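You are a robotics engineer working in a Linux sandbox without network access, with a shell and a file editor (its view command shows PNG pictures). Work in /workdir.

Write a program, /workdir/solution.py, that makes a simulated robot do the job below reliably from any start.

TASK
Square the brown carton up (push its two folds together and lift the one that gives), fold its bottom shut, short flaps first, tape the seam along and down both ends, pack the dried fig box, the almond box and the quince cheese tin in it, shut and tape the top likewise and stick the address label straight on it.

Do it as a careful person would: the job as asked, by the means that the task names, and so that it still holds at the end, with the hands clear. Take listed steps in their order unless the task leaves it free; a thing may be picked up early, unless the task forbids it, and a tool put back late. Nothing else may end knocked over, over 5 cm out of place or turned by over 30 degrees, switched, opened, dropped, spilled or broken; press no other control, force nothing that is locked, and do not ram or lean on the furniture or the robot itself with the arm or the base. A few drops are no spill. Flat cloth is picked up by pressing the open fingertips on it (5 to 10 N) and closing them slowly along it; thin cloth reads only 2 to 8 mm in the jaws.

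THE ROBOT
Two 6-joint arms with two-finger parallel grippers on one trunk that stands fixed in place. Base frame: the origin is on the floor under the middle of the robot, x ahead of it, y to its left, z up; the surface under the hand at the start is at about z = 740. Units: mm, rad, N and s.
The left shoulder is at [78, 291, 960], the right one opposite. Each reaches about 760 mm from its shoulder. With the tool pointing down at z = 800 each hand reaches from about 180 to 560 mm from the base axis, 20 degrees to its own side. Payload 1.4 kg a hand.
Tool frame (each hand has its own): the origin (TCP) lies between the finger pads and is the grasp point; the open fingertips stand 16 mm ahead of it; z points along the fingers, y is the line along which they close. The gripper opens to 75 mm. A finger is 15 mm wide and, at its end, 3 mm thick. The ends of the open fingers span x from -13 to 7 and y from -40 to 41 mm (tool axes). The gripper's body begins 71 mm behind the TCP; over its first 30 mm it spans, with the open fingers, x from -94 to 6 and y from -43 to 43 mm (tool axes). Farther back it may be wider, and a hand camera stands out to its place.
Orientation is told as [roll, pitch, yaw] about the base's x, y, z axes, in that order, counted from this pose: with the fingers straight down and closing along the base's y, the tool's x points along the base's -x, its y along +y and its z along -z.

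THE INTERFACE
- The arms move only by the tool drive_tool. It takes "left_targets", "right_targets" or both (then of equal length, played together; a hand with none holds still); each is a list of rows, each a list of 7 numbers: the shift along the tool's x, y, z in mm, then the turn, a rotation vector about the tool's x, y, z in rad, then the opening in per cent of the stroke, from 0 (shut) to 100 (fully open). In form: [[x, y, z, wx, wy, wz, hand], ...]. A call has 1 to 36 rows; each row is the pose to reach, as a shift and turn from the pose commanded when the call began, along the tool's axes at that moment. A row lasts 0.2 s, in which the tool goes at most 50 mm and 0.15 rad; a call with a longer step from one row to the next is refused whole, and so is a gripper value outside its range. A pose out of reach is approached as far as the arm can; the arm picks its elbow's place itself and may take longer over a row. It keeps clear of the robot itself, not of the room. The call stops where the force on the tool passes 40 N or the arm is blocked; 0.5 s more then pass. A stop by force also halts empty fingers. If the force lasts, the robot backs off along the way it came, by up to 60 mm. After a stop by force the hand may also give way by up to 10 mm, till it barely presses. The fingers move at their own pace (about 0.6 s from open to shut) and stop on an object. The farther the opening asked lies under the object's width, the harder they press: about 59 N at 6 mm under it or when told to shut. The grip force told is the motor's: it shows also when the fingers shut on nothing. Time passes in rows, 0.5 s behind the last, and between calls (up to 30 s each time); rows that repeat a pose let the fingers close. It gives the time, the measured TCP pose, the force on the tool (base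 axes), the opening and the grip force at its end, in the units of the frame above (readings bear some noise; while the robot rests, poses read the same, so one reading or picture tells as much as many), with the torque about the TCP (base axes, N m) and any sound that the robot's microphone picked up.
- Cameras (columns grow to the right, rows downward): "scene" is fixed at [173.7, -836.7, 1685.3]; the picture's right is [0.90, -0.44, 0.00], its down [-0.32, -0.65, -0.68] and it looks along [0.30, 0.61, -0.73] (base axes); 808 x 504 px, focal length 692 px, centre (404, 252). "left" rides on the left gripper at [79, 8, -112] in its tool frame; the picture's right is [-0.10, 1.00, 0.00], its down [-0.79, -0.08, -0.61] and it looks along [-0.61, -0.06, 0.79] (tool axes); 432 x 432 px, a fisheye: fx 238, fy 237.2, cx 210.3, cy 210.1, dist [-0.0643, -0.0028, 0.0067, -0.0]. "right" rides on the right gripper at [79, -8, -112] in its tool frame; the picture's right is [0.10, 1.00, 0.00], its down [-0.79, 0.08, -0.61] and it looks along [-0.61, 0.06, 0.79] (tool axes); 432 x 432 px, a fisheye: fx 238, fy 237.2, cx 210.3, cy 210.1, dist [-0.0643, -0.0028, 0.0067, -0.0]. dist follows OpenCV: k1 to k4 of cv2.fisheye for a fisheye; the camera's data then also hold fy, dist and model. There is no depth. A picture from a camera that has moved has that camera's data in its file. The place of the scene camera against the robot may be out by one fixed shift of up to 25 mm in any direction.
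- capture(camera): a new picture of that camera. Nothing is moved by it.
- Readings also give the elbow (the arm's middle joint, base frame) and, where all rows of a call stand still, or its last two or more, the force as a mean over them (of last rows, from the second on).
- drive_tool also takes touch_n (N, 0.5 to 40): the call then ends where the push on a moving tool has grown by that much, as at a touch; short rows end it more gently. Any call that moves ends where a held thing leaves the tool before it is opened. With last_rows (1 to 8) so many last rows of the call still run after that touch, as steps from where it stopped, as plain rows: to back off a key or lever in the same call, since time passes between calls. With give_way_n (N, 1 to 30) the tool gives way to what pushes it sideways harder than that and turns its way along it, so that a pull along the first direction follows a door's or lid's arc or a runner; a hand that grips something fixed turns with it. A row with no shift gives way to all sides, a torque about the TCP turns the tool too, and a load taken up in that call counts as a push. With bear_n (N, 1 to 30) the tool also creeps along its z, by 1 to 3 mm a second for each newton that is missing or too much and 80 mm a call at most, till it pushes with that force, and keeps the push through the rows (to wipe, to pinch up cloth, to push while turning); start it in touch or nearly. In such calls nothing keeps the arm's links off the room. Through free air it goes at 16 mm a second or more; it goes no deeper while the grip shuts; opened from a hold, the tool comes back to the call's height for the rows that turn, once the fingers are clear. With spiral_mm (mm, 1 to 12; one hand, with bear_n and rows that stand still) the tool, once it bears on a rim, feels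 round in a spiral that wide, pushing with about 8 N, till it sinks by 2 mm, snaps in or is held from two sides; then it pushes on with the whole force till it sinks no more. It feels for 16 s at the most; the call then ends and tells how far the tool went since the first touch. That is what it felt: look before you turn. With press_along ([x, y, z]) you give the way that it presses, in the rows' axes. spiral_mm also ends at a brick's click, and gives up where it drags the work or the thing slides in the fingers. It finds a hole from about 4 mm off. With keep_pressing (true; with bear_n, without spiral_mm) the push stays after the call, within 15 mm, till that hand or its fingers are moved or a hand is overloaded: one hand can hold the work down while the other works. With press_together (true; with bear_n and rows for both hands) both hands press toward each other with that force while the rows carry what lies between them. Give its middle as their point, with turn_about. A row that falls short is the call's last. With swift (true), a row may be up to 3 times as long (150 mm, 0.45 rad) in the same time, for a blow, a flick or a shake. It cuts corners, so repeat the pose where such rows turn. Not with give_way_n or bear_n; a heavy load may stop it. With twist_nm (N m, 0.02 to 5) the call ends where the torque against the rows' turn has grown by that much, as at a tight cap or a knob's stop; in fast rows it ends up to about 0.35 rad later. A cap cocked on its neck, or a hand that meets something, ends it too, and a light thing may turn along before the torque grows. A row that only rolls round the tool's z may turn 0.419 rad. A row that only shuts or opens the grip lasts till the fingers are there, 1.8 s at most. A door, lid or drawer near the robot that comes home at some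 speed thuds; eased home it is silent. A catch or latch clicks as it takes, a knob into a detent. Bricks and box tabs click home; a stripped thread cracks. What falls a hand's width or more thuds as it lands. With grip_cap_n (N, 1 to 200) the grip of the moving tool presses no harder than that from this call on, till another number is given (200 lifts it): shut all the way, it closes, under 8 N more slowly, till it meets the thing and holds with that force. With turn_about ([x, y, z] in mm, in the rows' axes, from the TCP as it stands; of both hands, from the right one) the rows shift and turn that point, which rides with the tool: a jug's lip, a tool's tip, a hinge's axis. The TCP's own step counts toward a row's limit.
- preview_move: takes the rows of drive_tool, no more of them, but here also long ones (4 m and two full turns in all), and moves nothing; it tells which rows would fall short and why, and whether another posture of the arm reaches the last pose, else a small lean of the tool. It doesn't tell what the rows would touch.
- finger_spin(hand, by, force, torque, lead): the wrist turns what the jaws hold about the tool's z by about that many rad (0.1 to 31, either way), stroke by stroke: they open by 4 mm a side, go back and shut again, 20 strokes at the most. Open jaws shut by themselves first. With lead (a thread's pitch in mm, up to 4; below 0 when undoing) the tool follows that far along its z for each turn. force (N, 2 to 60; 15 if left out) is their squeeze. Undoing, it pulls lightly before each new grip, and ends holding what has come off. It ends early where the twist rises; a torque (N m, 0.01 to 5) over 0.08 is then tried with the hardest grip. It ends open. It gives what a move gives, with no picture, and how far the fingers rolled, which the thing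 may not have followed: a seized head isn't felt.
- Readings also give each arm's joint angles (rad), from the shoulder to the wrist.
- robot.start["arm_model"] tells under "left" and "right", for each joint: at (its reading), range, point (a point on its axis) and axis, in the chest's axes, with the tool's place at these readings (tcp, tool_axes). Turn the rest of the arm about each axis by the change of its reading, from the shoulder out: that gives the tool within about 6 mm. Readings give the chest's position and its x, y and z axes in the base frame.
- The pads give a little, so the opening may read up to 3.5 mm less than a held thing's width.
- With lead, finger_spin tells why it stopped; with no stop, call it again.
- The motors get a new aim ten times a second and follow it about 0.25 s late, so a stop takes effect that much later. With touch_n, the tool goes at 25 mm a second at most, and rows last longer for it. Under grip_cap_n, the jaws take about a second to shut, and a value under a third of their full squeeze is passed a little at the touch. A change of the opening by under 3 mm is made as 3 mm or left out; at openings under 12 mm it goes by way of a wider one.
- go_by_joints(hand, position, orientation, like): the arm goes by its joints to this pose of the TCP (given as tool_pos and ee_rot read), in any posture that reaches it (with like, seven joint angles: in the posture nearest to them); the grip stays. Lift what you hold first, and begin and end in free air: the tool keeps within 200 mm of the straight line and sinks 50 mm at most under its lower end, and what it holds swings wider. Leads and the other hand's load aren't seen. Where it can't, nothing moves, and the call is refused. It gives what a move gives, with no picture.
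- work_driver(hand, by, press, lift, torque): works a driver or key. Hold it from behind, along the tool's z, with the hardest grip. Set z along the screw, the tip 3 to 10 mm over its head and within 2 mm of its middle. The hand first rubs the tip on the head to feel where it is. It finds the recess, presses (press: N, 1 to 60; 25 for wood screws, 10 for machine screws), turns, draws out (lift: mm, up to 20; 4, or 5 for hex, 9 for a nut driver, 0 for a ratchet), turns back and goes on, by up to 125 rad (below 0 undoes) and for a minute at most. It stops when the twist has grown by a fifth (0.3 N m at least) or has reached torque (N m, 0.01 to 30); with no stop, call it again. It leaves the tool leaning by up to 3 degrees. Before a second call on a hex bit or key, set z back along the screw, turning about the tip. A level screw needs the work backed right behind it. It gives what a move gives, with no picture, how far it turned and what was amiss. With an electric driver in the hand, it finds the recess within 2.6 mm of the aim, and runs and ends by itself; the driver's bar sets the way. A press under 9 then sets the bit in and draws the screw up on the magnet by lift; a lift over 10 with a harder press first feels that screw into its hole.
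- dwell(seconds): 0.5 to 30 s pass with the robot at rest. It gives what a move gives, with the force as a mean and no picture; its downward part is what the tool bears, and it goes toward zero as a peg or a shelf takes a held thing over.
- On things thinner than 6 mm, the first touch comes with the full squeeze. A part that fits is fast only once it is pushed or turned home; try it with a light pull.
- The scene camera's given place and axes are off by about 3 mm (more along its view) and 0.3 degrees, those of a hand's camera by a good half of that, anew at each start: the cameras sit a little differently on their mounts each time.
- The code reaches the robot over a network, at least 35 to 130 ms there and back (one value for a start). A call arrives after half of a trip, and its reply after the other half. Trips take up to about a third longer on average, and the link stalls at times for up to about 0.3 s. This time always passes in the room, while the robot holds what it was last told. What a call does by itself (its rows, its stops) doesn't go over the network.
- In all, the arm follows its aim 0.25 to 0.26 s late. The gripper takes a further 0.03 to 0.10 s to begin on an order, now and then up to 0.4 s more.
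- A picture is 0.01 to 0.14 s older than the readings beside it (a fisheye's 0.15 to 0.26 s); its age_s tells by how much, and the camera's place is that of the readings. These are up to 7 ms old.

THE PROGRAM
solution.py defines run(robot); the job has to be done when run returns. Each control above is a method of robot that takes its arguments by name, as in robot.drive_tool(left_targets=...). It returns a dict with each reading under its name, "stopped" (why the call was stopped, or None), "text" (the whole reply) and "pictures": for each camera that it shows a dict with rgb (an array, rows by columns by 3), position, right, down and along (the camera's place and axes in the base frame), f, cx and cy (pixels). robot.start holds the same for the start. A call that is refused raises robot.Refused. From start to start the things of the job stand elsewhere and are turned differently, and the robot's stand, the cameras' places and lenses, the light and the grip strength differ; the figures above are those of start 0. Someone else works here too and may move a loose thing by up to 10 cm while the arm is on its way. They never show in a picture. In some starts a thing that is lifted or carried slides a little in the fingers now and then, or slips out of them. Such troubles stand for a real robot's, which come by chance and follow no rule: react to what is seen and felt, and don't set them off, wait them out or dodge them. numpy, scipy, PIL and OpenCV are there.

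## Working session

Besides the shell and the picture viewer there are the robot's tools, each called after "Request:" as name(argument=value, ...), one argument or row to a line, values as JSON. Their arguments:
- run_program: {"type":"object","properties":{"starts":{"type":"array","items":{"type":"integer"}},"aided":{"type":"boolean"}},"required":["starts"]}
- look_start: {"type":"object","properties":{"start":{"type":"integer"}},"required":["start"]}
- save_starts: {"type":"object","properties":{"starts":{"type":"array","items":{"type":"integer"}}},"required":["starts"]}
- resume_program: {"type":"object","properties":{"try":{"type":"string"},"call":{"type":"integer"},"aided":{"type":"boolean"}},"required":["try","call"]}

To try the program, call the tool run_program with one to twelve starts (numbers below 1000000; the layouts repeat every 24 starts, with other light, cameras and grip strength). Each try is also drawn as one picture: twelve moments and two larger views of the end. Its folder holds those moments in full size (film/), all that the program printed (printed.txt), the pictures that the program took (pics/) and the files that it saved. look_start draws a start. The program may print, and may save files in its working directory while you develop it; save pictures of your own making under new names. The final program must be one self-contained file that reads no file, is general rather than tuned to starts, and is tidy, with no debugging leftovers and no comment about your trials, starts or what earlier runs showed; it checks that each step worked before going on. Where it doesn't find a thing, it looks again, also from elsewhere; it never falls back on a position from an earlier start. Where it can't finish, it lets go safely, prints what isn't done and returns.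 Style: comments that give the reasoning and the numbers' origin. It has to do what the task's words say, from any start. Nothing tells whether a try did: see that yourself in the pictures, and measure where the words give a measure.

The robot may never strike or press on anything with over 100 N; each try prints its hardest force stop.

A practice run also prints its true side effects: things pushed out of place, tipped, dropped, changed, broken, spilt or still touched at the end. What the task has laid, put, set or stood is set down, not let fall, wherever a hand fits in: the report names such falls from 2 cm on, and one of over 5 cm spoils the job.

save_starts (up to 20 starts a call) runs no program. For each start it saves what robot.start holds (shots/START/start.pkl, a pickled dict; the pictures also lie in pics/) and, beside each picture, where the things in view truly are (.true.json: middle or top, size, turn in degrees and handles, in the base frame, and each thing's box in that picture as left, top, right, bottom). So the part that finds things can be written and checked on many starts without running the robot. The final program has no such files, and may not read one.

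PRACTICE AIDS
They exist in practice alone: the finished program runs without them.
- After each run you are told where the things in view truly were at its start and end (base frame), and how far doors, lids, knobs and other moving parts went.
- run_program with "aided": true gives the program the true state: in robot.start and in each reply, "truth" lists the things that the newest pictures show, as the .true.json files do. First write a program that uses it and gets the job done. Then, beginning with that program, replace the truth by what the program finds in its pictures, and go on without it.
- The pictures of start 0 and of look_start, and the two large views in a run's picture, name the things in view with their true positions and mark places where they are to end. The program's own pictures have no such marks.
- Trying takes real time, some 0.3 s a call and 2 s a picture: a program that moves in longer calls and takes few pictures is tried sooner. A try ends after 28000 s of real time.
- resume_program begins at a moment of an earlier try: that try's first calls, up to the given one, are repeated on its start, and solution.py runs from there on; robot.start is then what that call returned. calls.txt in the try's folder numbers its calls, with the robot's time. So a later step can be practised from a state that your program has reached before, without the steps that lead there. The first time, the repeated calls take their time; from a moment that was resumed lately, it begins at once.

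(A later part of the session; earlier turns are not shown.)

```bash
cd /workdir && cat src/g_start.py
```

```text
# ---------------------------------------------------------------- making room

# The carton is worked on in the middle, where both hands reach; nothing loose stays here.
WORK_ZONE = Box((480, -75, TABLE), np.eye(3), (400, 490, 400))


def outline(boxes):
    return np.vstack([box_shape([box])[0][::3] for box in boxes])


def crowding(points, boxes, room):
    """0 if the points keep this far off all boxes, 1 if they touch one, and more if they lie in it."""
    return max(0.0, 1 - min(box.distance(points).min() for box in boxes) / room)


def overhang(rig, points, margin):
    return max(0.0, 1 + rig.table.distance(points).max() / margin)


def grip_on(size, pitch, off, tilt=0.0):
    """The hand's pose in the frame of a box or tin: across its width, with the tips 16 mm below its top."""
    R = Rx(tilt) @ axes(vec(np.sin(pitch), 0, -np.cos(pitch)), X)
    return vec(off, 0, size[2] / 2 - 16) - R @ TIP, R


def on_thing(thing, grip, above=0.0, gap=None):
    return to(thing.p + thing.R @ grip[0] + Z * above, thing.R @ grip[1], gap)


def down_to(thing, grip):
    return [on_thing(thing, grip, 70), on_thing(thing, grip)]


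def carry(rig, hand, name, grip):
    """Tells the arm what it holds: its width, its weight, and balls that cover it."""
    arm, inside = rig.arm[hand], lambda p: (p - grip[0]) @ grip[1]
    if name == 'gun':
        balls, arm.width, arm.load, arm.spot = GUN_BALLS, HANDLE_WIDTH, (4.3, inside(vec(0, -15, 0))), inside(ROLLER)
    else:
        x, y, r = GOODS[name] / 2
        balls = np.array([(a, b, 0, r + 2) for a in np.linspace(r - x, x - r, 4) for b in (r - y, y - r)])
        arm.width, arm.load = 2 * y, (1.5, inside(NOTHING))
    arm.holding, arm.grip, arm.held = name, grip, np.c_[inside(balls[:, :3]), balls[:, 3]]


def measure_grip(rig, hand):
    """Sees how the held thing lies in the hand now: between flat jaws it can slide two ways and pivot."""
    arm = rig.arm[hand]
    name, (place, turn) = arm.holding, arm.grip
    rig.check_grip(hand, name)
    colour = 'brown' if name in ('gun', 'tin') else KINDS[name].colour        # in the hand's shade, yellow looks brown
    shape = ROLL if name == 'gun' else KINDS[name].shape
    picture = snap(rig, hand, True)
    p, R = arm.pose(picture.reading + arm.offset)

    def seen(x):
        own = R @ rot(vec(0, x[3], 0)) @ turn.T
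        return placed(shape, p + R @ x[:3] - own @ place, own)

    fits = [refine(picture, colour, seen, (slide, 0, 0, 0), (6, 1.5, 3, 0.08), 12) for slide in (0, -12, 12, -24, 24)]
    fit = max(fits, key=lambda fit: fit.score)
    if fit.share > 0.7 and fit.matched > 9:
        turn = turn @ rot(vec(0, -fit.x[3], 0))
        carry(rig, hand, name, (place - turn @ fit.x[:3], turn))


def has_slid(arm, grip):
    """Whether the held thing lies more than 12 mm or 14 degrees off this grip."""
    return arm.holding and (norm(arm.grip[0] - grip[0]) > 12 or norm(rotvec(arm.grip[1] @ grip[1].T)) > 14 * DEG)


def opening_for(name):
    return 50 if name == 'gun' else OPEN


def take(rig, hand, name, grip):
    """Lifts a thing off the table. The card boxes and the tin get half the grip that the gun needs."""
    rig.rest(OTHER[hand])
    rig.come(hand, on_thing(rig.things[name], grip, 70, opening_for(name)))
    thing = find(rig, hand, name)
    rig.move(hand, on_thing(thing, grip, 45), on_thing(thing, grip), speed=12, hold=1)
    rig.grip(hand, 0, 200 if name == 'gun' else 30)
    carry(rig, hand, name, grip)
    try:
        rig.check_grip(hand, name)
    except Retry:
        rig.arm[hand].empty()
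        rig.grip(hand, opening_for(name))
        rig.move(hand, on_thing(thing, grip, 70), speed=12)
        raise
    rig.homes.setdefault(name, thing)
    rig.move(hand, on_thing(thing, grip, 40), speed=10, hold=1)
    rig.check_grip(hand, name)


def put(rig, hand, thing):
    """Sets the held thing down where `thing` says. The arm takes off its weight before the fingers open."""
    rig.come(hand, on_thing(thing, rig.arm[hand].grip, 40))
    measure_grip(rig, hand)
    grip = rig.arm[hand].grip
    rig.move(hand, on_thing(thing, grip, 25), on_thing(thing, grip, 1), speed=7)
    rig.arm[hand].empty()
    rig.move(hand, to(), hold=1)
    rig.grip(hand, opening_for(thing.name))
    rig.things[thing.name] = thing
    rig.move(hand, on_thing(thing, grip, 70), speed=20)


def put_back(rig, hand):
    """Empties a hand that trouble has left holding something."""
    if rig.arm[hand].holding in rig.things:
        put(rig, hand, rig.things[rig.arm[hand].holding])


def both_ends(thing):
    """A box looks the same from both ends, a tin from all sides."""
    return [thing.at(thing.p, thing.yaw + turn * DEG) for turn in range(0, 360, 20 if thing.name == 'tin' else 180)]


def pull_out(rig, name):
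    """Slides one of the goods away from what hems it in, under the shut fingertips."""
    hand, thing, others = OWNER[name], rig.things[name], rig.room([name])
    points, top = outline([thing]), thing.p + Z * GOODS[name][2] / 2
    by = min((level(a * DEG) * far for a, far in product(range(0, 360, 15), (30, 50, 70, 90))),
             key=lambda by: sum(crowding(points + by * t, others, 45 * t) for t in (0.3, 0.6, 1))
             + overhang(rig, points + by, 15) + norm(by) / 300)

    def ways(R):
        stages = [(0, 50, None), (0, 8, None), (0, 0, None), (0, -1, -6 * Z), (1, -1, -6 * Z + 2.5 * unit(by)), (1, 0, NOTHING), (1, 50, None)]
        return [tip_at(top + by * t + Z * height, R, TIP_END, 0, push) for t, height, push in stages]

    options = [(np.hypot(a, b) / 100, rot(vec(a, b, 0) * DEG) @ Rz(roll * DEG) @ DOWN)
               for a, b, roll in product((0, -10, 10, -20, 20), (0, -10, 10, -20, 20), range(-180, 180, 30))]
    rig.arm[hand].spot = TIP_END
    R, = rig.choose(hand, options, ways, others, 0, room=12, other=False)[1]
    rig.rest(OTHER[hand])
    rig.come(hand, ways(R)[0])
    top += (find(rig, hand, name).p - thing.p) * (1, 1, 0)
    rig.move(hand, *ways(R)[1:], speed=6, hold=1)
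    rig.things[name] = thing.at(thing.p + by, thing.yaw)
    rig.things[name] = search(rig, hand, name, thing.p + by)


def easiest_grip(rig, name):
    """The grip on one of the goods that leaves the hand most room, 3 mm at least. It is not lifted from under the label."""
    for _ in range(3):
        options = [(abs(pitch) / 150 + abs(off) / 200 + abs(tilt) / 40, thing, grip_on(GOODS[name], pitch * DEG, off, tilt * DEG))
                   for thing, pitch, off, tilt in product(both_ends(rig.things[name]), (0, -15, 15, -30), (0, -20, 20), (0, -10, 10))
                   if name != 'tin' or not (off or tilt)]
        share, (rig.things[name], grip) = rig.choose(OWNER[name], options, down_to, rig.room([name]), OPEN, other=False)
        if share > 3 / 8 and not crowding(outline([rig.things[name]]), [rig.things['label']], 5):
            return grip
        pull_out(rig, name)
    raise GiveUp(f'the hand has no room to take the {name}')


@persistent
def set_aside(rig, name, keep_out):
    """Moves one of the goods, unless it lies outside these boxes and so that the hand can take it for packing."""
    hand, packing = OWNER[name], packing_grip(name)
    put_back(rig, hand)
    others, now = rig.room([name]), rig.things[name]
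    fixed = [box for key, box in rig.things.items() if key != name]

    def cost(thing):
        points = outline([thing])
        return crowding(points, keep_out, 20) + crowding(points, fixed, 45) / 2 + overhang(rig, points, 15)

    if cost(now) < 0.3 and rig.choose(hand, [(0, t) for t in both_ends(now)], lambda t: down_to(t, packing), others, OPEN,
                                      other=False)[0] > 0.7:
        return
    grip, options = easiest_grip(rig, name), []
    for x, y, turn in product(range(290, 541, 25), range(210, 621, 25), (-60, -30, 0, 30, 60)):
        p = vec(x, y * SIDE[hand], KINDS[name].height)
        thing = now.at(p, heading(mount(hand) - p) + turn * DEG)
        options.append((cost(thing) + norm(p - now.p) / 3000 + abs(turn) / 1000, thing))
    place, = rig.choose(hand, options, lambda t: down_to(t, packing) + down_to(t, grip), others, OPEN, other=False)[1]
    take(rig, hand, name, grip)
    put(rig, hand, place)


# ---------------------------------------------------------------- squaring the carton up

def flat_room(c):
    """The room that squaring takes: the carton flat, and with its left wall rising and leaning over."""
    return [box for skew in (FLAT, SQUARE, 135 * DEG) for box in c.raised(skew).boxes()]


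def flat_place(rig):
    """Where the flat carton is squared: its flaps' edge on the table, in reach of both hands, off the fixed things."""
    fixed = [rig.things[name] for name in ('label', 'leaflet', 'gun')]
    points = outline(flat_room(lying_flat((0, 0), 0)))[::2]

    def cost(x, y):
        moved = points + vec(x, y, 0)
        return (crowding(moved, fixed, 30) + overhang(rig, moved[moved[:, 2] < TABLE + 5], 12)
                + np.hypot(x - 470, y + 120) / 400)

    return vec(*min(product(range(450, 511, 10), range(-200, -79, 10)), key=lambda xy: cost(*xy))), 0.0


def sliding_way(rig, place):
    """The carton's middle and yaw on its way to a place, by a bend that keeps it off the fixed things.

    It only turns with the hand while it slides by some 3 mm a degree, so a way that is too short gets loops.
    """
    c, fixed = rig.carton, [rig.things[name] for name in ('label', 'leaflet', 'gun')]
    rim = (outline(c.boxes())[::2] - c.p) @ Rz(c.yaw)
    shift, turn, radius = vec(*place[0] - c.p[:2], 0), wrap(place[1] - c.yaw), 16
    loops = max(int(np.ceil((2.5 * abs(turn) / DEG - norm(shift)) / (2 * np.pi * radius))), 0)

    def poses(bend):
        return [(c.p + shift * t + bend * np.sin(np.pi * t) + radius * (level(2 * np.pi * loops * t) - X), c.yaw + turn * t)
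                for t in np.linspace(0, 1, 7 + 8 * loops)]

    def cost(bend):
        return norm(bend) / 200 + 7 * np.mean([crowding(p + rim @ Rz(yaw).T, fixed, 20) for p, yaw in poses(bend)])

    return poses(min((vec(x, y, 0) for x, y in product((0, -20, -40, -60), (0, -30, 30))), key=cost))


@persistent
def drag(rig, place):
    """Slides the flat or shut carton with one open hand on it: the tips grip three times as well as the table does."""
    def ways(spot, roll, lean, *stages):
        R = Rz(roll) @ DOWN @ Ry(-lean)
        return [tip_at(p + Rz(yaw) @ spot + Z * height, Rz(yaw) @ R, TIP, OPEN, push) for (p, yaw), height, push in stages]

    flat = rig.carton.skew < 30 * DEG
    spots = ([vec(x, y, BOARD + SHORT / 2 * np.sin(FLAT)) for x, y in product((0, -45, 45), (-25, -75))] if flat else
             [vec(0, y, LID) for y in (-25, 25)])
    # The carton stays some 4 degrees behind the hand's turn.
    beyond = lambda: (place[0], place[1] + np.clip(wrap(place[1] - rig.carton.yaw), -4 * DEG, 4 * DEG))
    path = sliding_way(rig, beyond())
    options = [(norm(spot[:2] - (0, -25)) / 400 + lean / 100, spot, roll * DEG, lean * DEG)
               for spot, roll, lean in product(spots, range(-180, 180, 30), (0, 12, 24))]
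    plan = lambda *o: ways(*o, (path[0], 60, None), (path[-1], 60, None), *[(pose, 0, -10 * Z) for pose in path[::2]])
    plans = {h: rig.choose(h, options, plan, list(rig.things.values()), OPEN, other=False) for h in HANDS}
    hand = 'right' if plans['right'][0] > plans['left'][0] - 0.2 else 'left'
    how = plans[hand][1]
    put_back(rig, hand)
    rig.rest(OTHER[hand])
    rig.come(hand, *ways(*how, (path[0], 60, None)))
    confirm(rig, hand)
    path = sliding_way(rig, beyond())
    rig.move(hand, *ways(*how, (path[0], 10, None)), speed=15)
    rig.move(hand, *ways(*how, (path[0], 0, None), (path[0], -1, -10 * Z)), speed=4)
    # The table's friction, 0.27 of the 13 N on it, is pushed for in advance: the soft wrist would trail by 15 mm.
    drags = [(b, -1, -10 * Z + 3 * (b[0] - a[0]) / max(norm(b[0] - a[0]), 8)) for a, b in zip(path, path[1:])]
    rig.move(hand, *ways(*how, *drags), speed=8, turn=0.05, hold=1)
    rig.carton = rig.carton.moved(*place)
    rig.move(hand, *ways(*how, (path[-1], 0, NOTHING), (path[-1], 60, None)), speed=15, hold=1)
    look(rig, hand)


def stands_at(c, place, within):
    """Whether the carton is within so many mm of the place, and a quarter as many degrees."""
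    return norm(c.p[:2] - place[0]) < within and abs(wrap(c.yaw - place[1])) < within * 0.25 * DEG


def slide(rig, place, within):
    for _ in range(4):
        if not stands_at(rig.carton, place, within):
            drag(rig, place)


@persistent
def square(rig, place):
    """Opens the flat carton. Its creases are too stiff for a push between the folds alone, so the left hand pins the
    lower layer while the right one lifts the fold that gives and pushes it toward the other.

    The walls spring back by 55 degrees, so they are taken to their stop at 135.
    """
    def frame():
        """Origin on the lower wall's inner face, at the fold that stays; x away, y left, z up."""
        c = rig.carton
        A = c.R @ Ry(SQUARE)
        return c.wall('near')[0] + A @ vec(0, LONG / 2, BOARD / 2), A

    # The long flap below stands out 3.5 mm beyond the short one on it. The shut tips' far corner goes onto that lip.
    corner, heel = vec(-3, 2.5, 16), vec(-3, -14.5, 16)

    def pin(ahead, height, lean, push=None):
        p, A = frame()
        R = A @ axes(vec(np.sin(lean), 0, -np.cos(lean)), Y)
        return tip_at(p + A @ vec(ahead - RIM, -120, height), R, corner, 0, None if push is None else A @ push)

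    def fold(angle, radius, out, push, lean, swing):
        """The fingers, 25 mm apart, take the fold between them and swing so that the camera passes the left hand."""
        (p, A), late = frame(), np.clip(angle / (60 * DEG) - 1, 0, 1)
        R = A @ Rz(20 * DEG * late + swing) @ Rx(lean) @ Rz(-25 * DEG * late) @ DOWN
        outward = vec(0, -np.cos(angle), np.sin(angle))
        return tip_at(p + A @ (vec(-110, -LONG, -out) + radius * outward), R, heel, 25, -push * A @ outward)

    if rig.carton.skew < 30 * DEG:
        slide(rig, place, 18)
    # While the fold lies low it would slip off the slanting finger, but for the push toward the other fold.
    first = rig.carton.skew - FLAT
    arc = [(a, 141 if a < 100 * DEG else 136, 3.5, np.interp(a / DEG, [20, 55], [3.5, 0]))
           for a in np.arange(first + 5 * DEG, 137 * DEG, 5 * DEG)]
    things = list(rig.things.values())
    rig.arm['left'].spot, rig.arm['right'].spot = corner, heel
    lean, = rig.choose('left', [(abs(a - 40) / 50, a * DEG) for a in (30, 35, 40, 45)],
                       lambda a: [pin(0, 50, a), pin(0, 12, a, -14 * Z)], things, 0, room=5, other=False)[1]
    options = [(abs(a - 35) / 50 + abs(b) / 60, a * DEG, b * DEG) for a, b in product((25, 35, 45), range(-20, 21, 10))]
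    how = rig.choose('right', options, lambda *o: [fold(first, 162, -8, 0, *o)] + [fold(*a, *o) for a in arc[2::4]],
                     things, 25, other=[pin(4, 0, lean, -14 * Z)])[1]
    rig.come('right', fold(first, 162, -70, 0, *how))
    confirm(rig, 'right')
    rig.move('right', fold(first, 162, -8, 0, *how), speed=12)
    seen = rig.carton
    rig.come('left', pin(-8, 40, lean))
    confirm(rig, 'left')
    # The tips come in level with the upper layer's edge and go 3 mm too far: they or the carton give way.
    rig.move('left', pin(-8, 4.5, lean), speed=8)
    rig.settle('left')
    rig.move('left', pin(6.5, 4.5, lean), speed=3, hold=1)
    rig.move('left', pin(5, 0, lean), pin(4, -0.5, lean, vec(2, 0, -14)), speed=2, hold=1)
    rig.carton = seen
    rig.move('right', fold(first, 158, 5.5, 0, *how), fold(first, 143, 5.5, 0, *how), fold(first, 141, 5, 3.5, *how), speed=3, hold=1)
    rig.move('right', *[fold(*a, *how) for a in arc[:7]], speed=4)
    rig.move('right', *[fold(*a, *how) for a in arc[6:]], speed=8, hold=2)
    rig.wait(30)              # a crease that is held bent springs back less
    rig.move('right', *[fold(a * DEG, 136, 3.5, 0, *how) for a in range(130, 80, -5)], speed=10)
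    A = frame()[1]
    rig.shift('right', A @ vec(0, -15, 50), speed=12)
    rig.carton = seen.raised(80 * DEG)
    rig.move('left', to(push=NOTHING), to(rig.arm['left'].aim[0] + A @ vec(-8, 0, 55)), speed=12, hold=1)
    for hand in HANDS:
        rig.arm[hand].spot = TIP
    if look(rig, 'right').skew < 62 * DEG:
        raise Retry('the carton does not stay square')


@persistent
def stand_up(rig, xy, yaw):
    """Lifts the lying carton by its upper long flap and stands it on its other end. The flap hardly bends."""
    goal = standing(xy, yaw, False).but(skew=rig.carton.skew)

    def ways(side, tilt, lean, off):
        # A level hand is too near the shoulder, so it comes slanting down and the carton tips up into the grip.
        c = rig.carton
        start, end = (flap_hold(k, 'far', side, -3 * DEG, lean, off) for k in (c, goal))
        R0 = flap_hold(c, 'far', side, -tilt, lean, off)[1]
        corners = (np.vstack([box.corners() for box in c.boxes()]) - start[0]) @ start[1]
        path = [to(start[0] + c.R[:, 2] * 48, R0, 50), to(start[0], R0), to(start[0] + 8 * Z, R0), to(start[0] + 58 * Z, R0)]
        for t in np.linspace(0, 1, 9)[1:]:
            p, R = start[0] + (end[0] - start[0]) * t, R0 @ rot(rotvec(R0.T @ end[1]) * t)
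            path.append(to(vec(*p[:2], TABLE + 28 - (corners @ R[2]).min()), R))
        return path + [end, flap_hold(goal, 'far', side, 0, lean, off)]

    options = lambda hand: [(abs(tilt - 22) / 60 + abs(lean - 52) / 100 + abs(off - 40) / 300, SIDE[hand], tilt * DEG, lean * DEG, off)
                            for tilt, lean, off in product((20, 25, 30, 35), range(40, 77, 6), (10, 40, 70))]
    plans = {h: rig.choose(h, options(h), ways, list(rig.things.values()), 50, other=False) for h in HANDS}
    hand = max(HANDS, key=lambda h: plans[h][0])
    how = plans[hand][1]
    rig.arm[hand].spot = NOTHING
    rig.rest(OTHER[hand])
    rig.come(hand, ways(*how)[0])
    confirm(rig, hand)
    path = ways(*how)
    rig.move(hand, path[1], speed=10)
    grip_flap(rig, hand, to(path[2][0], gap=0))
    rig.move(hand, *path[3:-2], speed=12, turn=0.08, hold=1)
    rig.carton = goal
    rig.move(hand, *path[-2:], speed=5, turn=0.06, hold=1)
    leave_flap(rig, hand)
    look(rig, hand)


def open_carton(rig):
    """Clears the middle of the table, brings the flat carton there, squares it up and stands it bottom up."""
    park_gun(rig)
    place = flat_place(rig)
    swept = [Box(p, Rz(yaw), (2 * RIM + 30, LONG + SHORT + 30, 200)) for p, yaw in sliding_way(rig, place)]
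    fold = Box(vec(*place[0] - (110, 185), TABLE), np.eye(3), (120, 90, 200))       # where the right hand comes down
    for name in sorted(GOODS, key=lambda name: -rig.things['label'].distance(rig.things[name].p)):
        set_aside(rig, name, swept + [WORK_ZONE, fold])
    square(rig, place)
    stand_up(rig, *BOTTOM)
```

```bash
cd /workdir && cat src/h_flaps.py src/k_pack.py
```

```text
# ---------------------------------------------------------------- folding the flaps

TIP_END = vec(-2, 0, 16)      # middle of the shut fingertips' end face


def spring_back(angle):
    """Where a flap comes to rest after it was bent this far (measured from 50 to 155 degrees)."""
    return max(0.62 * (angle - 10 * DEG), 0)


def flap_hold(c, wall, side, angle=0.0, lean=52 * DEG, off=40, radius=55):
    """A grip on an open flap, 20 mm deep, from a hand that leans along it: upright, it would be out of reach."""
    _, along, out, _ = c.wall(wall)
    edge = c.R[:, 2] * np.cos(angle) - out * np.sin(angle)
    return to(c.on_flap(wall, angle, radius, -BOARD / 2) + along * side * off,
              axes(-edge * np.cos(lean) - along * side * np.sin(lean), along * side))


def grip_flap(rig, hand, way):
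    rig.move(hand, way, speed=10)
    rig.move(hand, to(gap=0), hold=4)
    rig.arm[hand].width = BOARD
    rig.check_grip(hand, 'flap')


def leave_flap(rig, hand):
    rig.arm[hand].empty()
    rig.move(hand, to(gap=20), hold=2)
    rig.move(hand, backed(rig.arm[hand].aim, 60), speed=14, hold=1)


@persistent
def shift_open(rig, place, within=12):
    """Moves the standing carton by one of its long flaps, unless it is within so many mm of the place."""
    def ways(wall, side, lean):
        c, (xy, yaw) = rig.carton, place
        path = [flap_hold(c.moved(c.p[:2] + (xy - c.p[:2]) * t, c.yaw + wrap(yaw - c.yaw) * t), wall, side,
                          c.flaps[UP, wall], lean) for t in np.linspace(0, 1, 5)]
        return [backed(path[0], 60, 45), *path, backed(path[-1], 60)]

    if stands_at(rig.carton, place, within):
        return
    options = lambda hand: [(abs(lean - 52) / 100 + abs(rig.carton.flaps[UP, wall]) / 2, wall, SIDE[hand], lean * DEG)
                            for wall, lean in product(('far', 'near'), (40, 52, 64))]
    plans = {h: rig.choose(h, options(h), ways, list(rig.things.values()), 45, other=False) for h in HANDS}
    hand = max(HANDS, key=lambda h: plans[h][0])
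    how = plans[hand][1]
    rig.rest(OTHER[hand])
    rig.arm[hand].spot = NOTHING
    rig.come(hand, ways(*how)[0])
    confirm(rig, hand)
    path = ways(*how)[1:-1]
    grip_flap(rig, hand, path[0])
    # Lifted by 5 mm the wall hardly rubs, and the carton keeps its shape; the soft wrist's lag is then made up for.
    rig.move(hand, *[to(p + 5 * Z, R) for p, R, *_ in path], speed=12, turn=0.08, hold=1)
    rig.carton = rig.carton.moved(*place)
    rig.move(hand, to(path[-1][0] - rig.miss(hand) * (1, 1, 0)), speed=6, hold=1)
    leave_flap(rig, hand)
    if not stands_at(look(rig, hand), place, 20):
        raise Retry('the carton does not go to its place')


def crease(rig, hand, wall):
    """Folds a flap inward with the fingertips on its edge.

    A push on its face would slide the empty carton away. Pressing down on the edge folds it with a force that the
    table takes, and adds the friction for the 1.2 N inward that get it started.
    """
    long = wall in ('near', 'far')

    def way(angle, lean, pitch, camera, off, lift=0.0, down=0.0, inward=0.0):
        _, along, out, _ = rig.carton.wall(wall)
        lean = min(lean + angle / 5, max(lean, 20 * DEG))
        R = rot(out * pitch) @ axes(-Z * np.cos(lean) - out * np.sin(lean), camera * out)
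        return tip_at(rig.carton.on_flap(wall, angle, FLAP) + along * off + lift * Z, R, TIP_END, 0, -down * Z - inward * out)

    # The tips' end face holds best on the edge when the hand leans outward a little.
    first = rig.carton.flaps[UP, wall]
    options = [(max((14 - lean) / 120, (lean - 14) / 40) + abs(pitch) / 150 + abs(off) / 1500, lean * DEG, pitch * DEG, camera, off)
               for lean, pitch, camera, off in product(range(-26, 25, 5), range(-24, 25, 3), (1, -1),
                                                       (0, -35, 35, -70, 70) if long else (0, -25, 25))]
    # Forces measured on a long flap; a short one needs 0.8 of them.
    down = lambda a: (1.0 if long else 0.8) * np.interp(a / DEG, [0, 35, 60, 90], [9, 9, 7.5, 4.5])
    inward = lambda a: np.interp(a / DEG, [0, 15, 60, 90], [0, 1.2, 0.5, 0])
    rest = spring_back(SQUARE)
    plan = lambda *o: ([way(first, *o, lift=12), way(rest, *o, lift=22)]
                       + [way(a, *o, down=down(a)) for a in np.linspace(first, SQUARE, 4)])
    giving = [(UP, w) for w in WALLS if w == wall or rig.carton.flaps[UP, w] > 30 * DEG]
    rig.rest(OTHER[hand])
    rig.arm[hand].spot = TIP_END
    how = rig.choose(hand, options, plan, rig.room(giving), 0)[1]
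    rig.come(hand, way(first, *how, lift=12))
    first = confirm(rig, hand).flaps[UP, wall]
    rig.touched.add(wall)
    rig.move(hand, way(first, *how, lift=8), way(first, *how, lift=4), speed=5, hold=1)
    rig.settle(hand)
    rig.move(hand, way(first, *how, lift=0))
    arc = np.linspace(first, SQUARE, max(int((SQUARE - first) / (7 * DEG)), 6) + 2)
    for part in np.split(arc, (1, 3, 5, 7)):
        rig.move(hand, *[way(a, *how, down=down(a), inward=inward(a)) for a in part], speed=6, hold=1)
        # Too high, the flap is stuck and the tips drag the carton along. Too low, they have slipped off the edge,
        # which only matters while the flap is steep: later they fold it by its face.
        high = rig.miss(hand)[2]
        if (high > 13 and part[-1] < arc[-1]) or (high < -13 and part[0] < 22 * DEG):
            raise Retry(f'the {wall} flap does not fold')
    rig.move(hand, way(80 * DEG, *how, down=2), way((SQUARE + rest) / 2, *how, lift=3), way(rest, *how, lift=8),
             way(rest, *how, lift=22), speed=10, hold=1)
    rig.carton = rig.carton.bent(wall, rest)
    look(rig, hand)


def overbend(rig, hand, wall):
    """Bends a creased short flap on to 150 degrees, so that it comes to rest level and the long ones pass over it.

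    One finger pushes it down while the other stands outside the wall; shutting them then leaves the carton in place.
    """
    def way(height, inside, gap, lean, off, tilt, down=0.0):
        """lean is along the wall; the tilt toward the hand's own side gains reach up high."""
        middle, along, out, _ = rig.carton.wall(wall)
        R = axes(-Z + along * np.tan(lean) - out * np.tan(np.interp(height, [-25, 62], [0, tilt])), -along)
        return tip_at(middle + Z * (CREASE[wall] + height) + along * off - out * (inside - gap / 2), R, TIP, gap, -down * Z)

    options = [(abs(lean - 4) / 100 + tilt / 80, lean * DEG, off, tilt * DEG)
               for lean, off, tilt in product(range(0, 21, 4), range(-40, -9, 5), (0, 5, 10, 15))]
    plan = lambda *o: [way(62, 38, 52, *o), way(15, 38, 52, *o, 5), way(-35, 38, 52, *o, 3)]
    rig.rest(OTHER[hand])
    rig.arm[hand].spot = TIP
    how = rig.choose(hand, options, plan, rig.room([(UP, wall), wall]), 52, room=10)[1]
    rig.come(hand, way(62, 38, 52, *how))
    # The push sets in where the finger meets the flap.
    meets = 38 / np.tan(np.clip(confirm(rig, hand).flaps[UP, wall], 35 * DEG, SQUARE))
    rig.touched.add(wall)
    rig.move(hand, way(meets + 5, 38, 52, *how), way(meets - 12, 38, 52, *how, 5), way(-15, 38, 52, *how, 5.5),
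             way(-35, 38, 42, *how, 3), speed=7, hold=1)
    rig.move(hand, *[way(-35, gap - 2, gap, *how, 2) for gap in np.linspace(42, 20, 5)[1:]], hold=3)
    rig.wait(20)              # held for so long, the crease springs back by some 10 degrees less
    rig.move(hand, way(-33, 28, 34, *how, 2), way(-20, 34, 44, *how, 1), way(25, 34, 44, *how), speed=10, hold=1)
    rig.carton = rig.carton.bent(wall, SQUARE)
    look(rig, hand)


@persistent
def fold_short(rig, wall, place):
    """Each hand folds the short flap on its own side."""
    shift_open(rig, place, 15)
    if rig.carton.flaps[UP, wall] < 41 * DEG:
        crease(rig, wall, wall)
    if 41 * DEG < rig.carton.flaps[UP, wall] < 82 * DEG:
        overbend(rig, wall, wall)
    if rig.carton.flaps[UP, wall] < 82 * DEG:
        raise Retry(f'the {wall} flap does not stay down')
    rig.carton = rig.carton.bent(wall, min(rig.carton.flaps[UP, wall], 95 * DEG))       # it creeps back to that


def bend_long(rig, wall):
    """Bends a long flap down in a grip at its end. The push downward keeps the light carton from tipping."""
    def way(angle, side, lean, off, last, down=0.0):
        p, R, *_ = flap_hold(rig.carton, wall, side, angle, lean, off, 60)
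        return to(p, R, None, -down * Z)

    first = rig.carton.flaps[UP, wall]
    plan = lambda *o: ([backed(way(first, *o), 55), backed(way(spring_back(o[-1]), *o), 60)]
                       + [way(a, *o, 8) for a in np.linspace(first, o[-1], 5)])
    options = lambda hand: [((85 - last) / 40 + abs(lean - 60) / 200, SIDE[hand], lean * DEG, off, last * DEG)
                            for lean, off, last in product(range(45, 81, 5), (70, 85), range(65, 86, 5))]
    boxes = rig.room([(UP, w) for w in (wall, 'left', 'right')])
    for hand in HANDS:
        rig.arm[hand].spot = NOTHING
    plans = {h: rig.choose(h, options(h), plan, boxes, 10, room=3, other=False) for h in HANDS}
    hand = max(HANDS, key=lambda h: plans[h][0] + plans[h][1][-1])
    how = plans[hand][1]
    rig.rest(OTHER[hand])
    rig.come(hand, backed(way(first, *how), 55, 40))
    first = confirm(rig, hand).flaps[UP, wall]
    rig.touched.add(wall)
    grip_flap(rig, hand, way(first, *how))
    rig.move(hand, *[way(a, *how, 8) for a in np.linspace(first, how[-1], 10)], speed=8, turn=0.06, hold=1)
    rig.wait(15)
    rest = spring_back(how[-1])
    rig.move(hand, *[way(a, *how, down) for a, down in zip(np.linspace(how[-1], rest, 4), (6, 4, 2, 0))], speed=8)
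    rig.carton = rig.carton.bent(wall, rest)
    leave_flap(rig, hand)
    look(rig, hand)


@persistent
def fold_long(rig, wall, place):
    """Creases a long flap so that it rests leaning inward. Behind the far one no fingertip reaches its edge."""
    is_folded = lambda: rig.carton.flaps[UP, wall] > (40 if wall == 'near' else 30) * DEG
    # The far flap's grip and the taping after it are at the ends of the wrists' ranges.
    if not is_folded():
        shift_open(rig, place, 30 if wall == 'near' else 8)
        crease(rig, 'right', wall) if wall == 'near' else bend_long(rig, wall)
    if not is_folded():
        raise Retry(f'the {wall} flap does not stay folded')


def seam(c):
    """Middle of the lid, and as rows the directions along the seam (leftward), across it (to the robot), and up."""
    along = level(c.yaw + np.pi / 2)
    return c.p + Z * LID, np.array([along, np.cross(Z, along), Z])


def hold_shut(rig):
    """The open left hand comes down on both long flaps and stays, leaning away from where the tape begins."""
    spot = vec(6, 0, 16)

    def way(at, lean, twist, height, gap=None, down=0.0, share=0.0):
        """share: 1 is midway between the flaps' edges as they stand, 0 on the seam."""
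        c, (middle, (along, across, _)) = rig.carton, seam(rig.carton)
        off = share * FLAP / 2 * (np.sin(c.flaps[UP, 'far']) - np.sin(c.flaps[UP, 'near']))
        R = Rz(twist) @ axes(-Z * np.cos(lean) - along * np.sin(lean), along)
        return tip_at(middle + along * at + across * off + Z * height, R, spot, gap, -down * Z)

    options = [(abs(at - 50) / 200 + abs(lean - 30) / 40 + twist / 60, at, lean * DEG, twist * DEG)
               for at, lean, twist in product((35, 50, 65, 80), (26, 30, 33, 36), (0, 8, 16, 24))]
    rig.arm['left'].spot = spot
    how = rig.choose('left', options, lambda *o: [way(*o, 70), way(*o, 0, down=14)], list(rig.things.values()), 72, other=False)[1]
    rig.come('left', way(*how, 70, 72, share=1))
    c = confirm(rig, 'left')
    rig.touched.add('lid')
    if min(c.flaps[UP, 'near'], c.flaps[UP, 'far']) < 70 * DEG:
        rig.move('left', way(*how, 62, share=1), way(*how, 46, share=1), speed=8)
        rig.move('left', way(*how, 34, down=6, share=0.5), way(*how, 20, 60, 11), way(*how, 8, 40, 13), speed=4)
    else:
        rig.move('left', way(*how, 25, 40), way(*how, 2), speed=8)
    rig.move('left', way(*how, 0, down=14), speed=4, hold=2)
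    if abs(rig.miss('left')[2] + 4) > 9:      # the reading runs 0.3 mm a newton ahead of the tips
        raise Retry('the long flaps do not go down')
    rig.carton = rig.carton.bent('near', SQUARE).bent('far', SQUARE)


# ---------------------------------------------------------------- the goods

# Where each is set down: across and along the carton, and the hand's tilt, which keeps it off the far wall. The tin
# stays 50 mm from the end, under the short flap's sweep. For the near ones the hand just fits in, with its outer
# finger at the near wall and the wrist's motor at the far flap's edge.
PLACES = {'fig': (37, -18, 20 * DEG), 'almond': (-20, -53, 2.5 * DEG), 'tin': (-20, 29, 2.5 * DEG)}
# Hand and camera are 203 mm long and only fit in, with 9 mm to spare, when leaning and this far off the middle.
PITCH, OFF_MIDDLE = 18 * DEG, 31


def packing_grip(name):
    return grip_on(GOODS[name], PITCH, 0 if name == 'tin' else OFF_MIDDLE + PLACES[name][1] * SIDE[OWNER[name]])


def stow(rig, name):
    """Sets the held one of the goods on the carton's floor."""
    hand, size, (across, along, tilt) = OWNER[name], GOODS[name], PLACES[name]
    arm = rig.arm[hand]

    def way(height, aside=0):
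        c = rig.carton
        # Above the rim, where the arm is at its longest, the hand leans toward the robot.
        R = c.R @ Ry(-np.interp(height, [45, 130], [tilt, 8 * DEG])) @ Rz(-SIDE[hand] * SQUARE)
        low = size[1] / 2 * abs(np.sin(tilt)) + size[2] / 2 * np.cos(tilt)
        p = c.place(np.interp(height, [45, 130], [across, 5]), along + aside * np.sign(along), 2 * BOARD - LID + low + height)
        return to(p + R @ arm.grip[0], R @ arm.grip[1])

    rig.come(hand, way(200))
    measure_grip(rig, hand)
    if has_slid(arm, packing_grip(name)):
        raise Retry(f'the {name} slides in the hand')
    confirm(rig, hand)
    rig.move(hand, way(175), way(130), way(85), speed=12)
    for aside in (0, 7):      # if it meets a neighbour on the way down, it is tried again nearer to the carton's end
        rig.move(hand, way(45, aside), speed=8, hold=1)
        rig.settle(hand)
        rig.check_grip(hand, name)
        rig.move(hand, way(22, aside), speed=7, hold=1)
        if rig.miss(hand)[2] < 7:
            break
    rig.move(hand, way(4 if across > 0 else 7, aside), speed=7, hold=1)
    way_out = [way(45, aside), way(130), way(175)]
    rig.things[name] = rig.things[name].at(rig.carton.place(across, along, -30), rig.carton.yaw + SQUARE)
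    arm.empty()
    rig.move(hand, to(gap=size[1] + 7), hold=3)
    rig.move(hand, *way_out, speed=12, hold=1)


def in_carton(rig, name):
    """Whether a thing that left the hand in or over the carton shows in it: 4 square cm of its colour, from above."""
    c, hand = rig.carton, OWNER[name]
    if rig.arm[hand].holding or norm((rig.things[name].p - c.p)[:2]) > 150:
        return False
    picture = view(rig, hand, c.p, Z, 260)
    spots = np.array([c.place(x, y, -12) for x, y in product(range(-65, 66, 5), range(-95, 96, 5))])
    count = picture.mask(KINDS[name].colour)[picture.pixels(picture.project(spots))].sum()
    print('in_carton', name, count)
    return True or count > 16


@persistent
def pack(rig, name, place):
    """Packs one of the goods, with the carton at this place."""
    hand, grip = OWNER[name], packing_grip(name)
    if not in_carton(rig, name):
        if has_slid(rig.arm[hand], grip) or not stands_at(rig.carton, place, 20):
            put_back(rig, hand)
        shift_open(rig, place, 20)
        if not rig.arm[hand].holding:
            set_aside(rig, name, rig.carton.boxes())
            rig.things[name], = rig.choose(hand, [(0, t) for t in both_ends(rig.things[name])], lambda t: down_to(t, grip),
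                                           rig.room([name]), OPEN, other=False)[1]
            take(rig, hand, name, grip)
        stow(rig, name)
        if not in_carton(rig, name):
            raise Retry(f'the {name} is not in the carton')
    del rig.things[name]
    look(rig, hand)
```

```bash
cd /workdir && cat src/c_model.py src/f_look.py
```

```text
# ---------------------------------------------------------------- the carton

# Measured in the pictures: length and width, the board, the flaps, and their creases' heights from the middle.
LONG, SHORT, BOARD, FLAP = 210.0, 150.0, 3.6, 75.0
CREASE = {'near': 55.5, 'left': 52.0, 'far': 55.5, 'right': 52.0}
WALLS = tuple(CREASE)
UP, LOW = 1, -1               # the two ends
SQUARE, FLAT = np.pi / 2, 2 * DEG
LID = 55.5 + BOARD / 2        # from the middle to the outside of the shut long flaps
RIM = 55.5 + FLAP             # from the middle to the edge of the open long flaps


class Carton:
    """Twelve boards. Its axes are the base's when it stands with its long side to the robot; p is its middle.

    skew is the angle at which the far wall has risen over the near one; flaps count inward from open.
    """

    def __init__(self, p, R, skew=SQUARE, flaps=None, taped=()):
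        self.p, self.R, self.skew, self.taped = np.array(p, float), R, skew, taped
        self.flaps = dict(flaps or {(e, w): 0.0 for e in (UP, LOW) for w in WALLS})

    def but(self, **change):
        return Carton(**{**self.__dict__, **change})

    def moved(self, xy, yaw):
        """The same carton elsewhere on the table."""
        return self.but(p=vec(*xy, self.p[2]), R=Rz(yaw - self.yaw) @ self.R)

    def raised(self, skew):
        """The lying carton at another skew, with the wall on the table staying where it is."""
        return self.but(skew=skew, p=self.p + self.wall('near')[0] - self.but(skew=skew).wall('near')[0])

    @property
    def yaw(self):
        return heading(self.R[:, 1]) - np.pi / 2

    def levelled(self):
        """The same carton resting truly on the table, as it does whatever a picture makes it seem."""
        up = self.R[:, abs(self.R[2]).argmax()]
        c = self.but(R=rot(np.cross(up * np.sign(up[2]), Z)) @ self.R)
        return c.but(p=c.p + Z * (TABLE - min(box.corners()[:, 2].min() for box in c.boxes())))

    def place(self, x, y, z):
        return self.p + self.R @ vec(x, y, z)

    def wall(self, name):
        """Middle, direction along it (leftward or away), outward normal and length of a wall."""
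        rise = vec(np.sin(self.skew), -np.cos(self.skew), 0)
        sign = 1 if name in ('far', 'left') else -1
        if name in ('near', 'far'):
            middle, along, out, length = rise * SHORT / 2, Y, X, LONG
        else:
            middle, along, out, length = Y * LONG / 2, rise, np.cross(Z, rise), SHORT
        return self.p + self.R @ (middle + out * BOARD / 2) * sign, self.R @ along, self.R @ out * sign, length

    def on_flap(self, name, angle, radius, lift=0.0, end=UP):
        """A point at this radius from the crease, `lift` off the flap's outer face, with the flap at this angle."""
        middle, _, out, _ = self.wall(name)
        up, c, s = self.R[:, 2] * end, np.cos(angle), np.sin(angle)
        return middle + up * CREASE[name] + (up * c - out * s) * radius + (out * c + up * s) * (lift + BOARD / 2)

    def panels(self):
        """The boards as boxes: first axis away from the carton's middle, second along the wall."""
        boxes = {}
        for name in WALLS:
            middle, along, out, length = self.wall(name)
            boxes[name] = Box(middle, np.column_stack([self.R[:, 2], along, out]), (2 * CREASE[name], length, BOARD))
            for end in (UP, LOW):
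                up, c, s = self.R[:, 2] * end, np.cos(self.flaps[end, name]), np.sin(self.flaps[end, name])
                R = np.column_stack([up * c - out * s, along, out * c + up * s])
                width = FLAP + BOARD * (end in self.taped)       # tape hides the gap between shut flaps
                boxes[end, name] = Box(middle + up * CREASE[name] + R[:, 0] * width / 2, R, (width, length - 6, BOARD))
        return boxes

    def boxes(self, without=()):
        return [box for name, box in self.panels().items() if name not in without]

    def bent(self, name, angle):
        return self.but(flaps={**self.flaps, (UP, name): angle})

    def sealed(self):
        return self.but(flaps={**self.flaps, **{(UP, wall): SQUARE for wall in WALLS}}, taped=tuple({UP, *self.taped}))

    def sprung(self):
        """Long flaps that were pressed flat come to rest at 53 degrees."""
        return self.bent('near', 53 * DEG).bent('far', 53 * DEG).but(taped=tuple(set(self.taped) - {UP}))


def standing(xy, yaw, shut_below):
    """A square carton with its upper end open, on its shut bottom or on the edges of its open flaps."""
    flaps = {(e, w): SQUARE * (e == LOW and shut_below) for e in (UP, LOW) for w in WALLS}
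    return Carton(vec(*xy, TABLE + (LID if shut_below else RIM)), Rz(yaw), SQUARE, flaps, (LOW,) * shut_below)


# ---------------------------------------------------------------- looking

# Postures that see the table's middle with each joint at widely different angles, which tells their errors apart.
# The last one looks at the arm's own side.
SURVEY = np.array([[0.81, 0.85, 0.87, 1.3, 1.89, 0.57], [0.05, -0.24, 2.65, 0.05, 0.96, 1.11],
                   [0.08, 0.9, 1.1, 1.32, 0.95, 1.65], [0.13, 0.53, 1.26, 1.32, 0.96, -1.5],
                   [1.04, 0.29, 2.01, 0.54, 2.02, -1.7], [1.14, 0.45, 1.91, 1.12, 2.49, -0.48],
                   [-0.15, 0.0, 1.75, 1.0, 1.5, 0.0]])
OWNER = {'fig': 'left', 'almond': 'left', 'label': 'left', 'leaflet': 'right', 'tin': 'right', 'gun': 'right'}


def snap(rig, hand, of_held=False):
    """A picture from where the hand is. What the hands hold is masked out, unless the picture is of that."""
    arm, data = rig.arm[hand], rig.robot.capture(camera=hand)['pictures'][hand]
    R = camera_axes(data) @ arm.fixing[1].T
    reading = ik(hand, data['position'] - R @ arm.fixing[0], R)[0] - PLAY * arm.sense
    balls = [(*arm_balls(h, rig.posture(h), rig.opening(h), None if of_held else rig.arm[h].held), rig.arm[h].shift) for h in HANDS]
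    return Picture(data, arm, reading, (np.vstack([c + shift for c, _, shift in balls]), np.concatenate([r for _, r, _ in balls])))


def aim_camera(rig, hand, target, side, distance):
    """Points a hand's camera at the target, from as near to this side and distance as the arm allows."""
    # The fingers fill the lower half of the picture, so the target is put 20 degrees above its middle.
    arm, sight = rig.arm[hand], vec(-np.sin(18 * DEG), 0, np.cos(18 * DEG))
    wish = axes(-unit(side), Z + 0.3 * unit(mount(hand) - target) * vec(1, 1, 0))
    gap = arm.gap if arm.width else OPEN

    def plan(a, b, roll, scale):
        ray = wish @ rot(vec(a, b, 0)) @ Rz(roll)
        R = ray @ axes(sight, X).T
        return [to(target - ray[:, 2] * distance * scale - R @ arm.fixing[0], R, gap)]

    options = [(np.hypot(a, b) / 120 + abs(roll) / 900 + abs(scale - 1), a * DEG, b * DEG, roll * DEG, scale)
               for a, b, roll, scale in product(range(-45, 46, 15), range(-45, 46, 15), range(-180, 180, 45), (1, 0.8, 1.2))]
    rig.travel(hand, *plan(*rig.choose(hand, options, plan, rig.room(), gap, room=25)[1]))
    rig.wait(0.5)


def view(rig, hand, *target):
    aim_camera(rig, hand, *target)
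    return snap(rig, hand)


def survey(rig):
    """Calibrates the arms and finds everything. Till then the hands keep above 90 mm and away from the back."""
    rig.things = {'low': Box((600, 0, TABLE), np.eye(3), (900, 1400, 180)), 'back': Box((900, 0, 800), np.eye(3), (520, 1400, 460))}
    rig.travel('left', to(*fk('left', SURVEY[-1])))
    for aside in (0, 0.2, -0.2):
        pictures = []
        for hand in ('right', 'left'):
            for q in SURVEY:
                rig.travel(hand, to(*rig.arm[hand].pose(q + vec(aside, 0, 0, 0, 0, 0)), OPEN))
                rig.wait(0.5)
                pictures.append(snap(rig, hand))
            rig.arm[hand].wood = np.median([picture.table_colour() for picture in pictures[-len(SURVEY):]], 0)
        rig.carton = calibrate_on_carton(rig.arm, pictures)
        for hand in HANDS:
            rig.arm[hand].aim = rig.at(hand)
        if rig.carton:
            break
    else:
        raise GiveUp('the flat carton was not found')
    rig.table = table_top(pictures)
    found = {name: locate([picture for picture in pictures if picture.hand == OWNER[name]], name) for name in KINDS}
    for name in KINDS:
        found[name] = found[name] or locate([picture for picture in pictures if picture.hand != OWNER[name]], name)
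        if not found[name] and name != 'leaflet':
            found[name] = search(rig, OWNER[name], name, vec(480, 300 * SIDE[OWNER[name]], TABLE))
    found['leaflet'] = found['leaflet'] or rig.things['back']
    rig.things = found


def search(rig, hand, name, near):
    """Looks for a thing from above this place, then over the rest of the table."""
    side = SIDE[hand]
    for target in (near, vec(400, 400 * side, TABLE), vec(620, 300 * side, TABLE), vec(480, 0, TABLE)):
        thing = locate([view(rig, hand, target, vec(-0.3, 0, 1), 290)], name)
        if thing:
            return thing
    raise GiveUp(f'the {name} was not found')


def find(rig, hand, name):
    """Finds a thing anew from where the hand is. The step begins again if it no longer lies as planned for."""
    last = rig.things[name]
    thing = locate([snap(rig, hand)], name, last)
    if not thing:
        way = to(*rig.arm[hand].aim, rig.arm[hand].gap)
        thing = search(rig, hand, name, last.p)
    else:
        way = None
    turn = 0 if name == 'tin' else wrap(thing.yaw - last.yaw, 2 * np.pi if name == 'gun' else np.pi)
    rig.things[name] = thing.at(thing.p, last.yaw + turn)
    if norm(thing.p - last.p) > 20 or abs(turn) > 12 * DEG:
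        raise Retry(f'the {name} keeps being moved')
    if way:
        rig.come(hand, way)
    return rig.things[name]


def look(rig, hand):
    """Finds the carton anew. A flap that is seen face on does not show its angle, so bent flaps take two views.

    A lid that was pressed shut is either held by tape or has sprung open again; the first view, from an end, tells.
    """
    c, sightings, flaps = rig.carton, [], sorted(rig.touched - {'lid'})
    states = [c.sealed(), c.sprung()] if 'lid' in rig.touched else [c]
    for side in (vec(-0.45, 0.8 * SIDE[hand], 0.75), vec(-0.7, 0.1 * SIDE[hand], 1), vec(0, SIDE[hand], 0.7)):
        picture = view(rig, hand, c.p + 20 * Z, side, 360)
        fits = [fit for fit in (carton_in(picture, k, flaps) for k in states) if fit]
        fit = max(fits, key=lambda fit: fit.share) if fits else astray(picture, c)
        if fit:
            rig.carton = fit.carton
            sightings.append((picture, fit.carton.but(flaps=c.flaps)))
        if len(sightings) > bool(flaps):
            break
    if not sightings:
        raise GiveUp('the carton was not found again')
    for wall in flaps:
        rig.carton = rig.carton.bent(wall, swing(sightings, wall))
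    for picture, k in sightings[::-1] if flaps else ():
        rig.carton = refit(picture, k.but(flaps=rig.carton.flaps)).carton
    rig.touched = set()
    return rig.carton


def astray(picture, c):
    """The carton in a picture if it has been pushed far off or has tipped over a long side, or None."""
    spread = [6, 6, 2, 0.012, 0.012, 0.04]
    turned = [c.but(R=c.R @ Ry(turn)).levelled() for turn in (0, SQUARE, -SQUARE, np.pi)]
    fit = max((search_carton(picture, k, 200, 0.7, 12, spread) for k in turned), key=lambda fit: fit.score)
    return fit if fit.matched > 60 and fit.share > 0.65 else None


def confirm(rig, hand):
    """The last look before a touch, from where the hand is: its camera then errs as its fingertips do.

    The step begins again if the carton no longer stands as planned for.
    """
    before, way = rig.carton, to(*rig.arm[hand].aim, rig.arm[hand].gap)
    fit = carton_near(snap(rig, hand), before)
    c = rig.carton = fit.carton if fit else look(rig, hand)
    if norm(c.p - before.p) > 20 or norm(rotvec(c.R @ before.R.T)) > 8 * DEG:
        raise Retry('the carton keeps being moved')
    if not fit:
        rig.come(hand, way)
    return c
```

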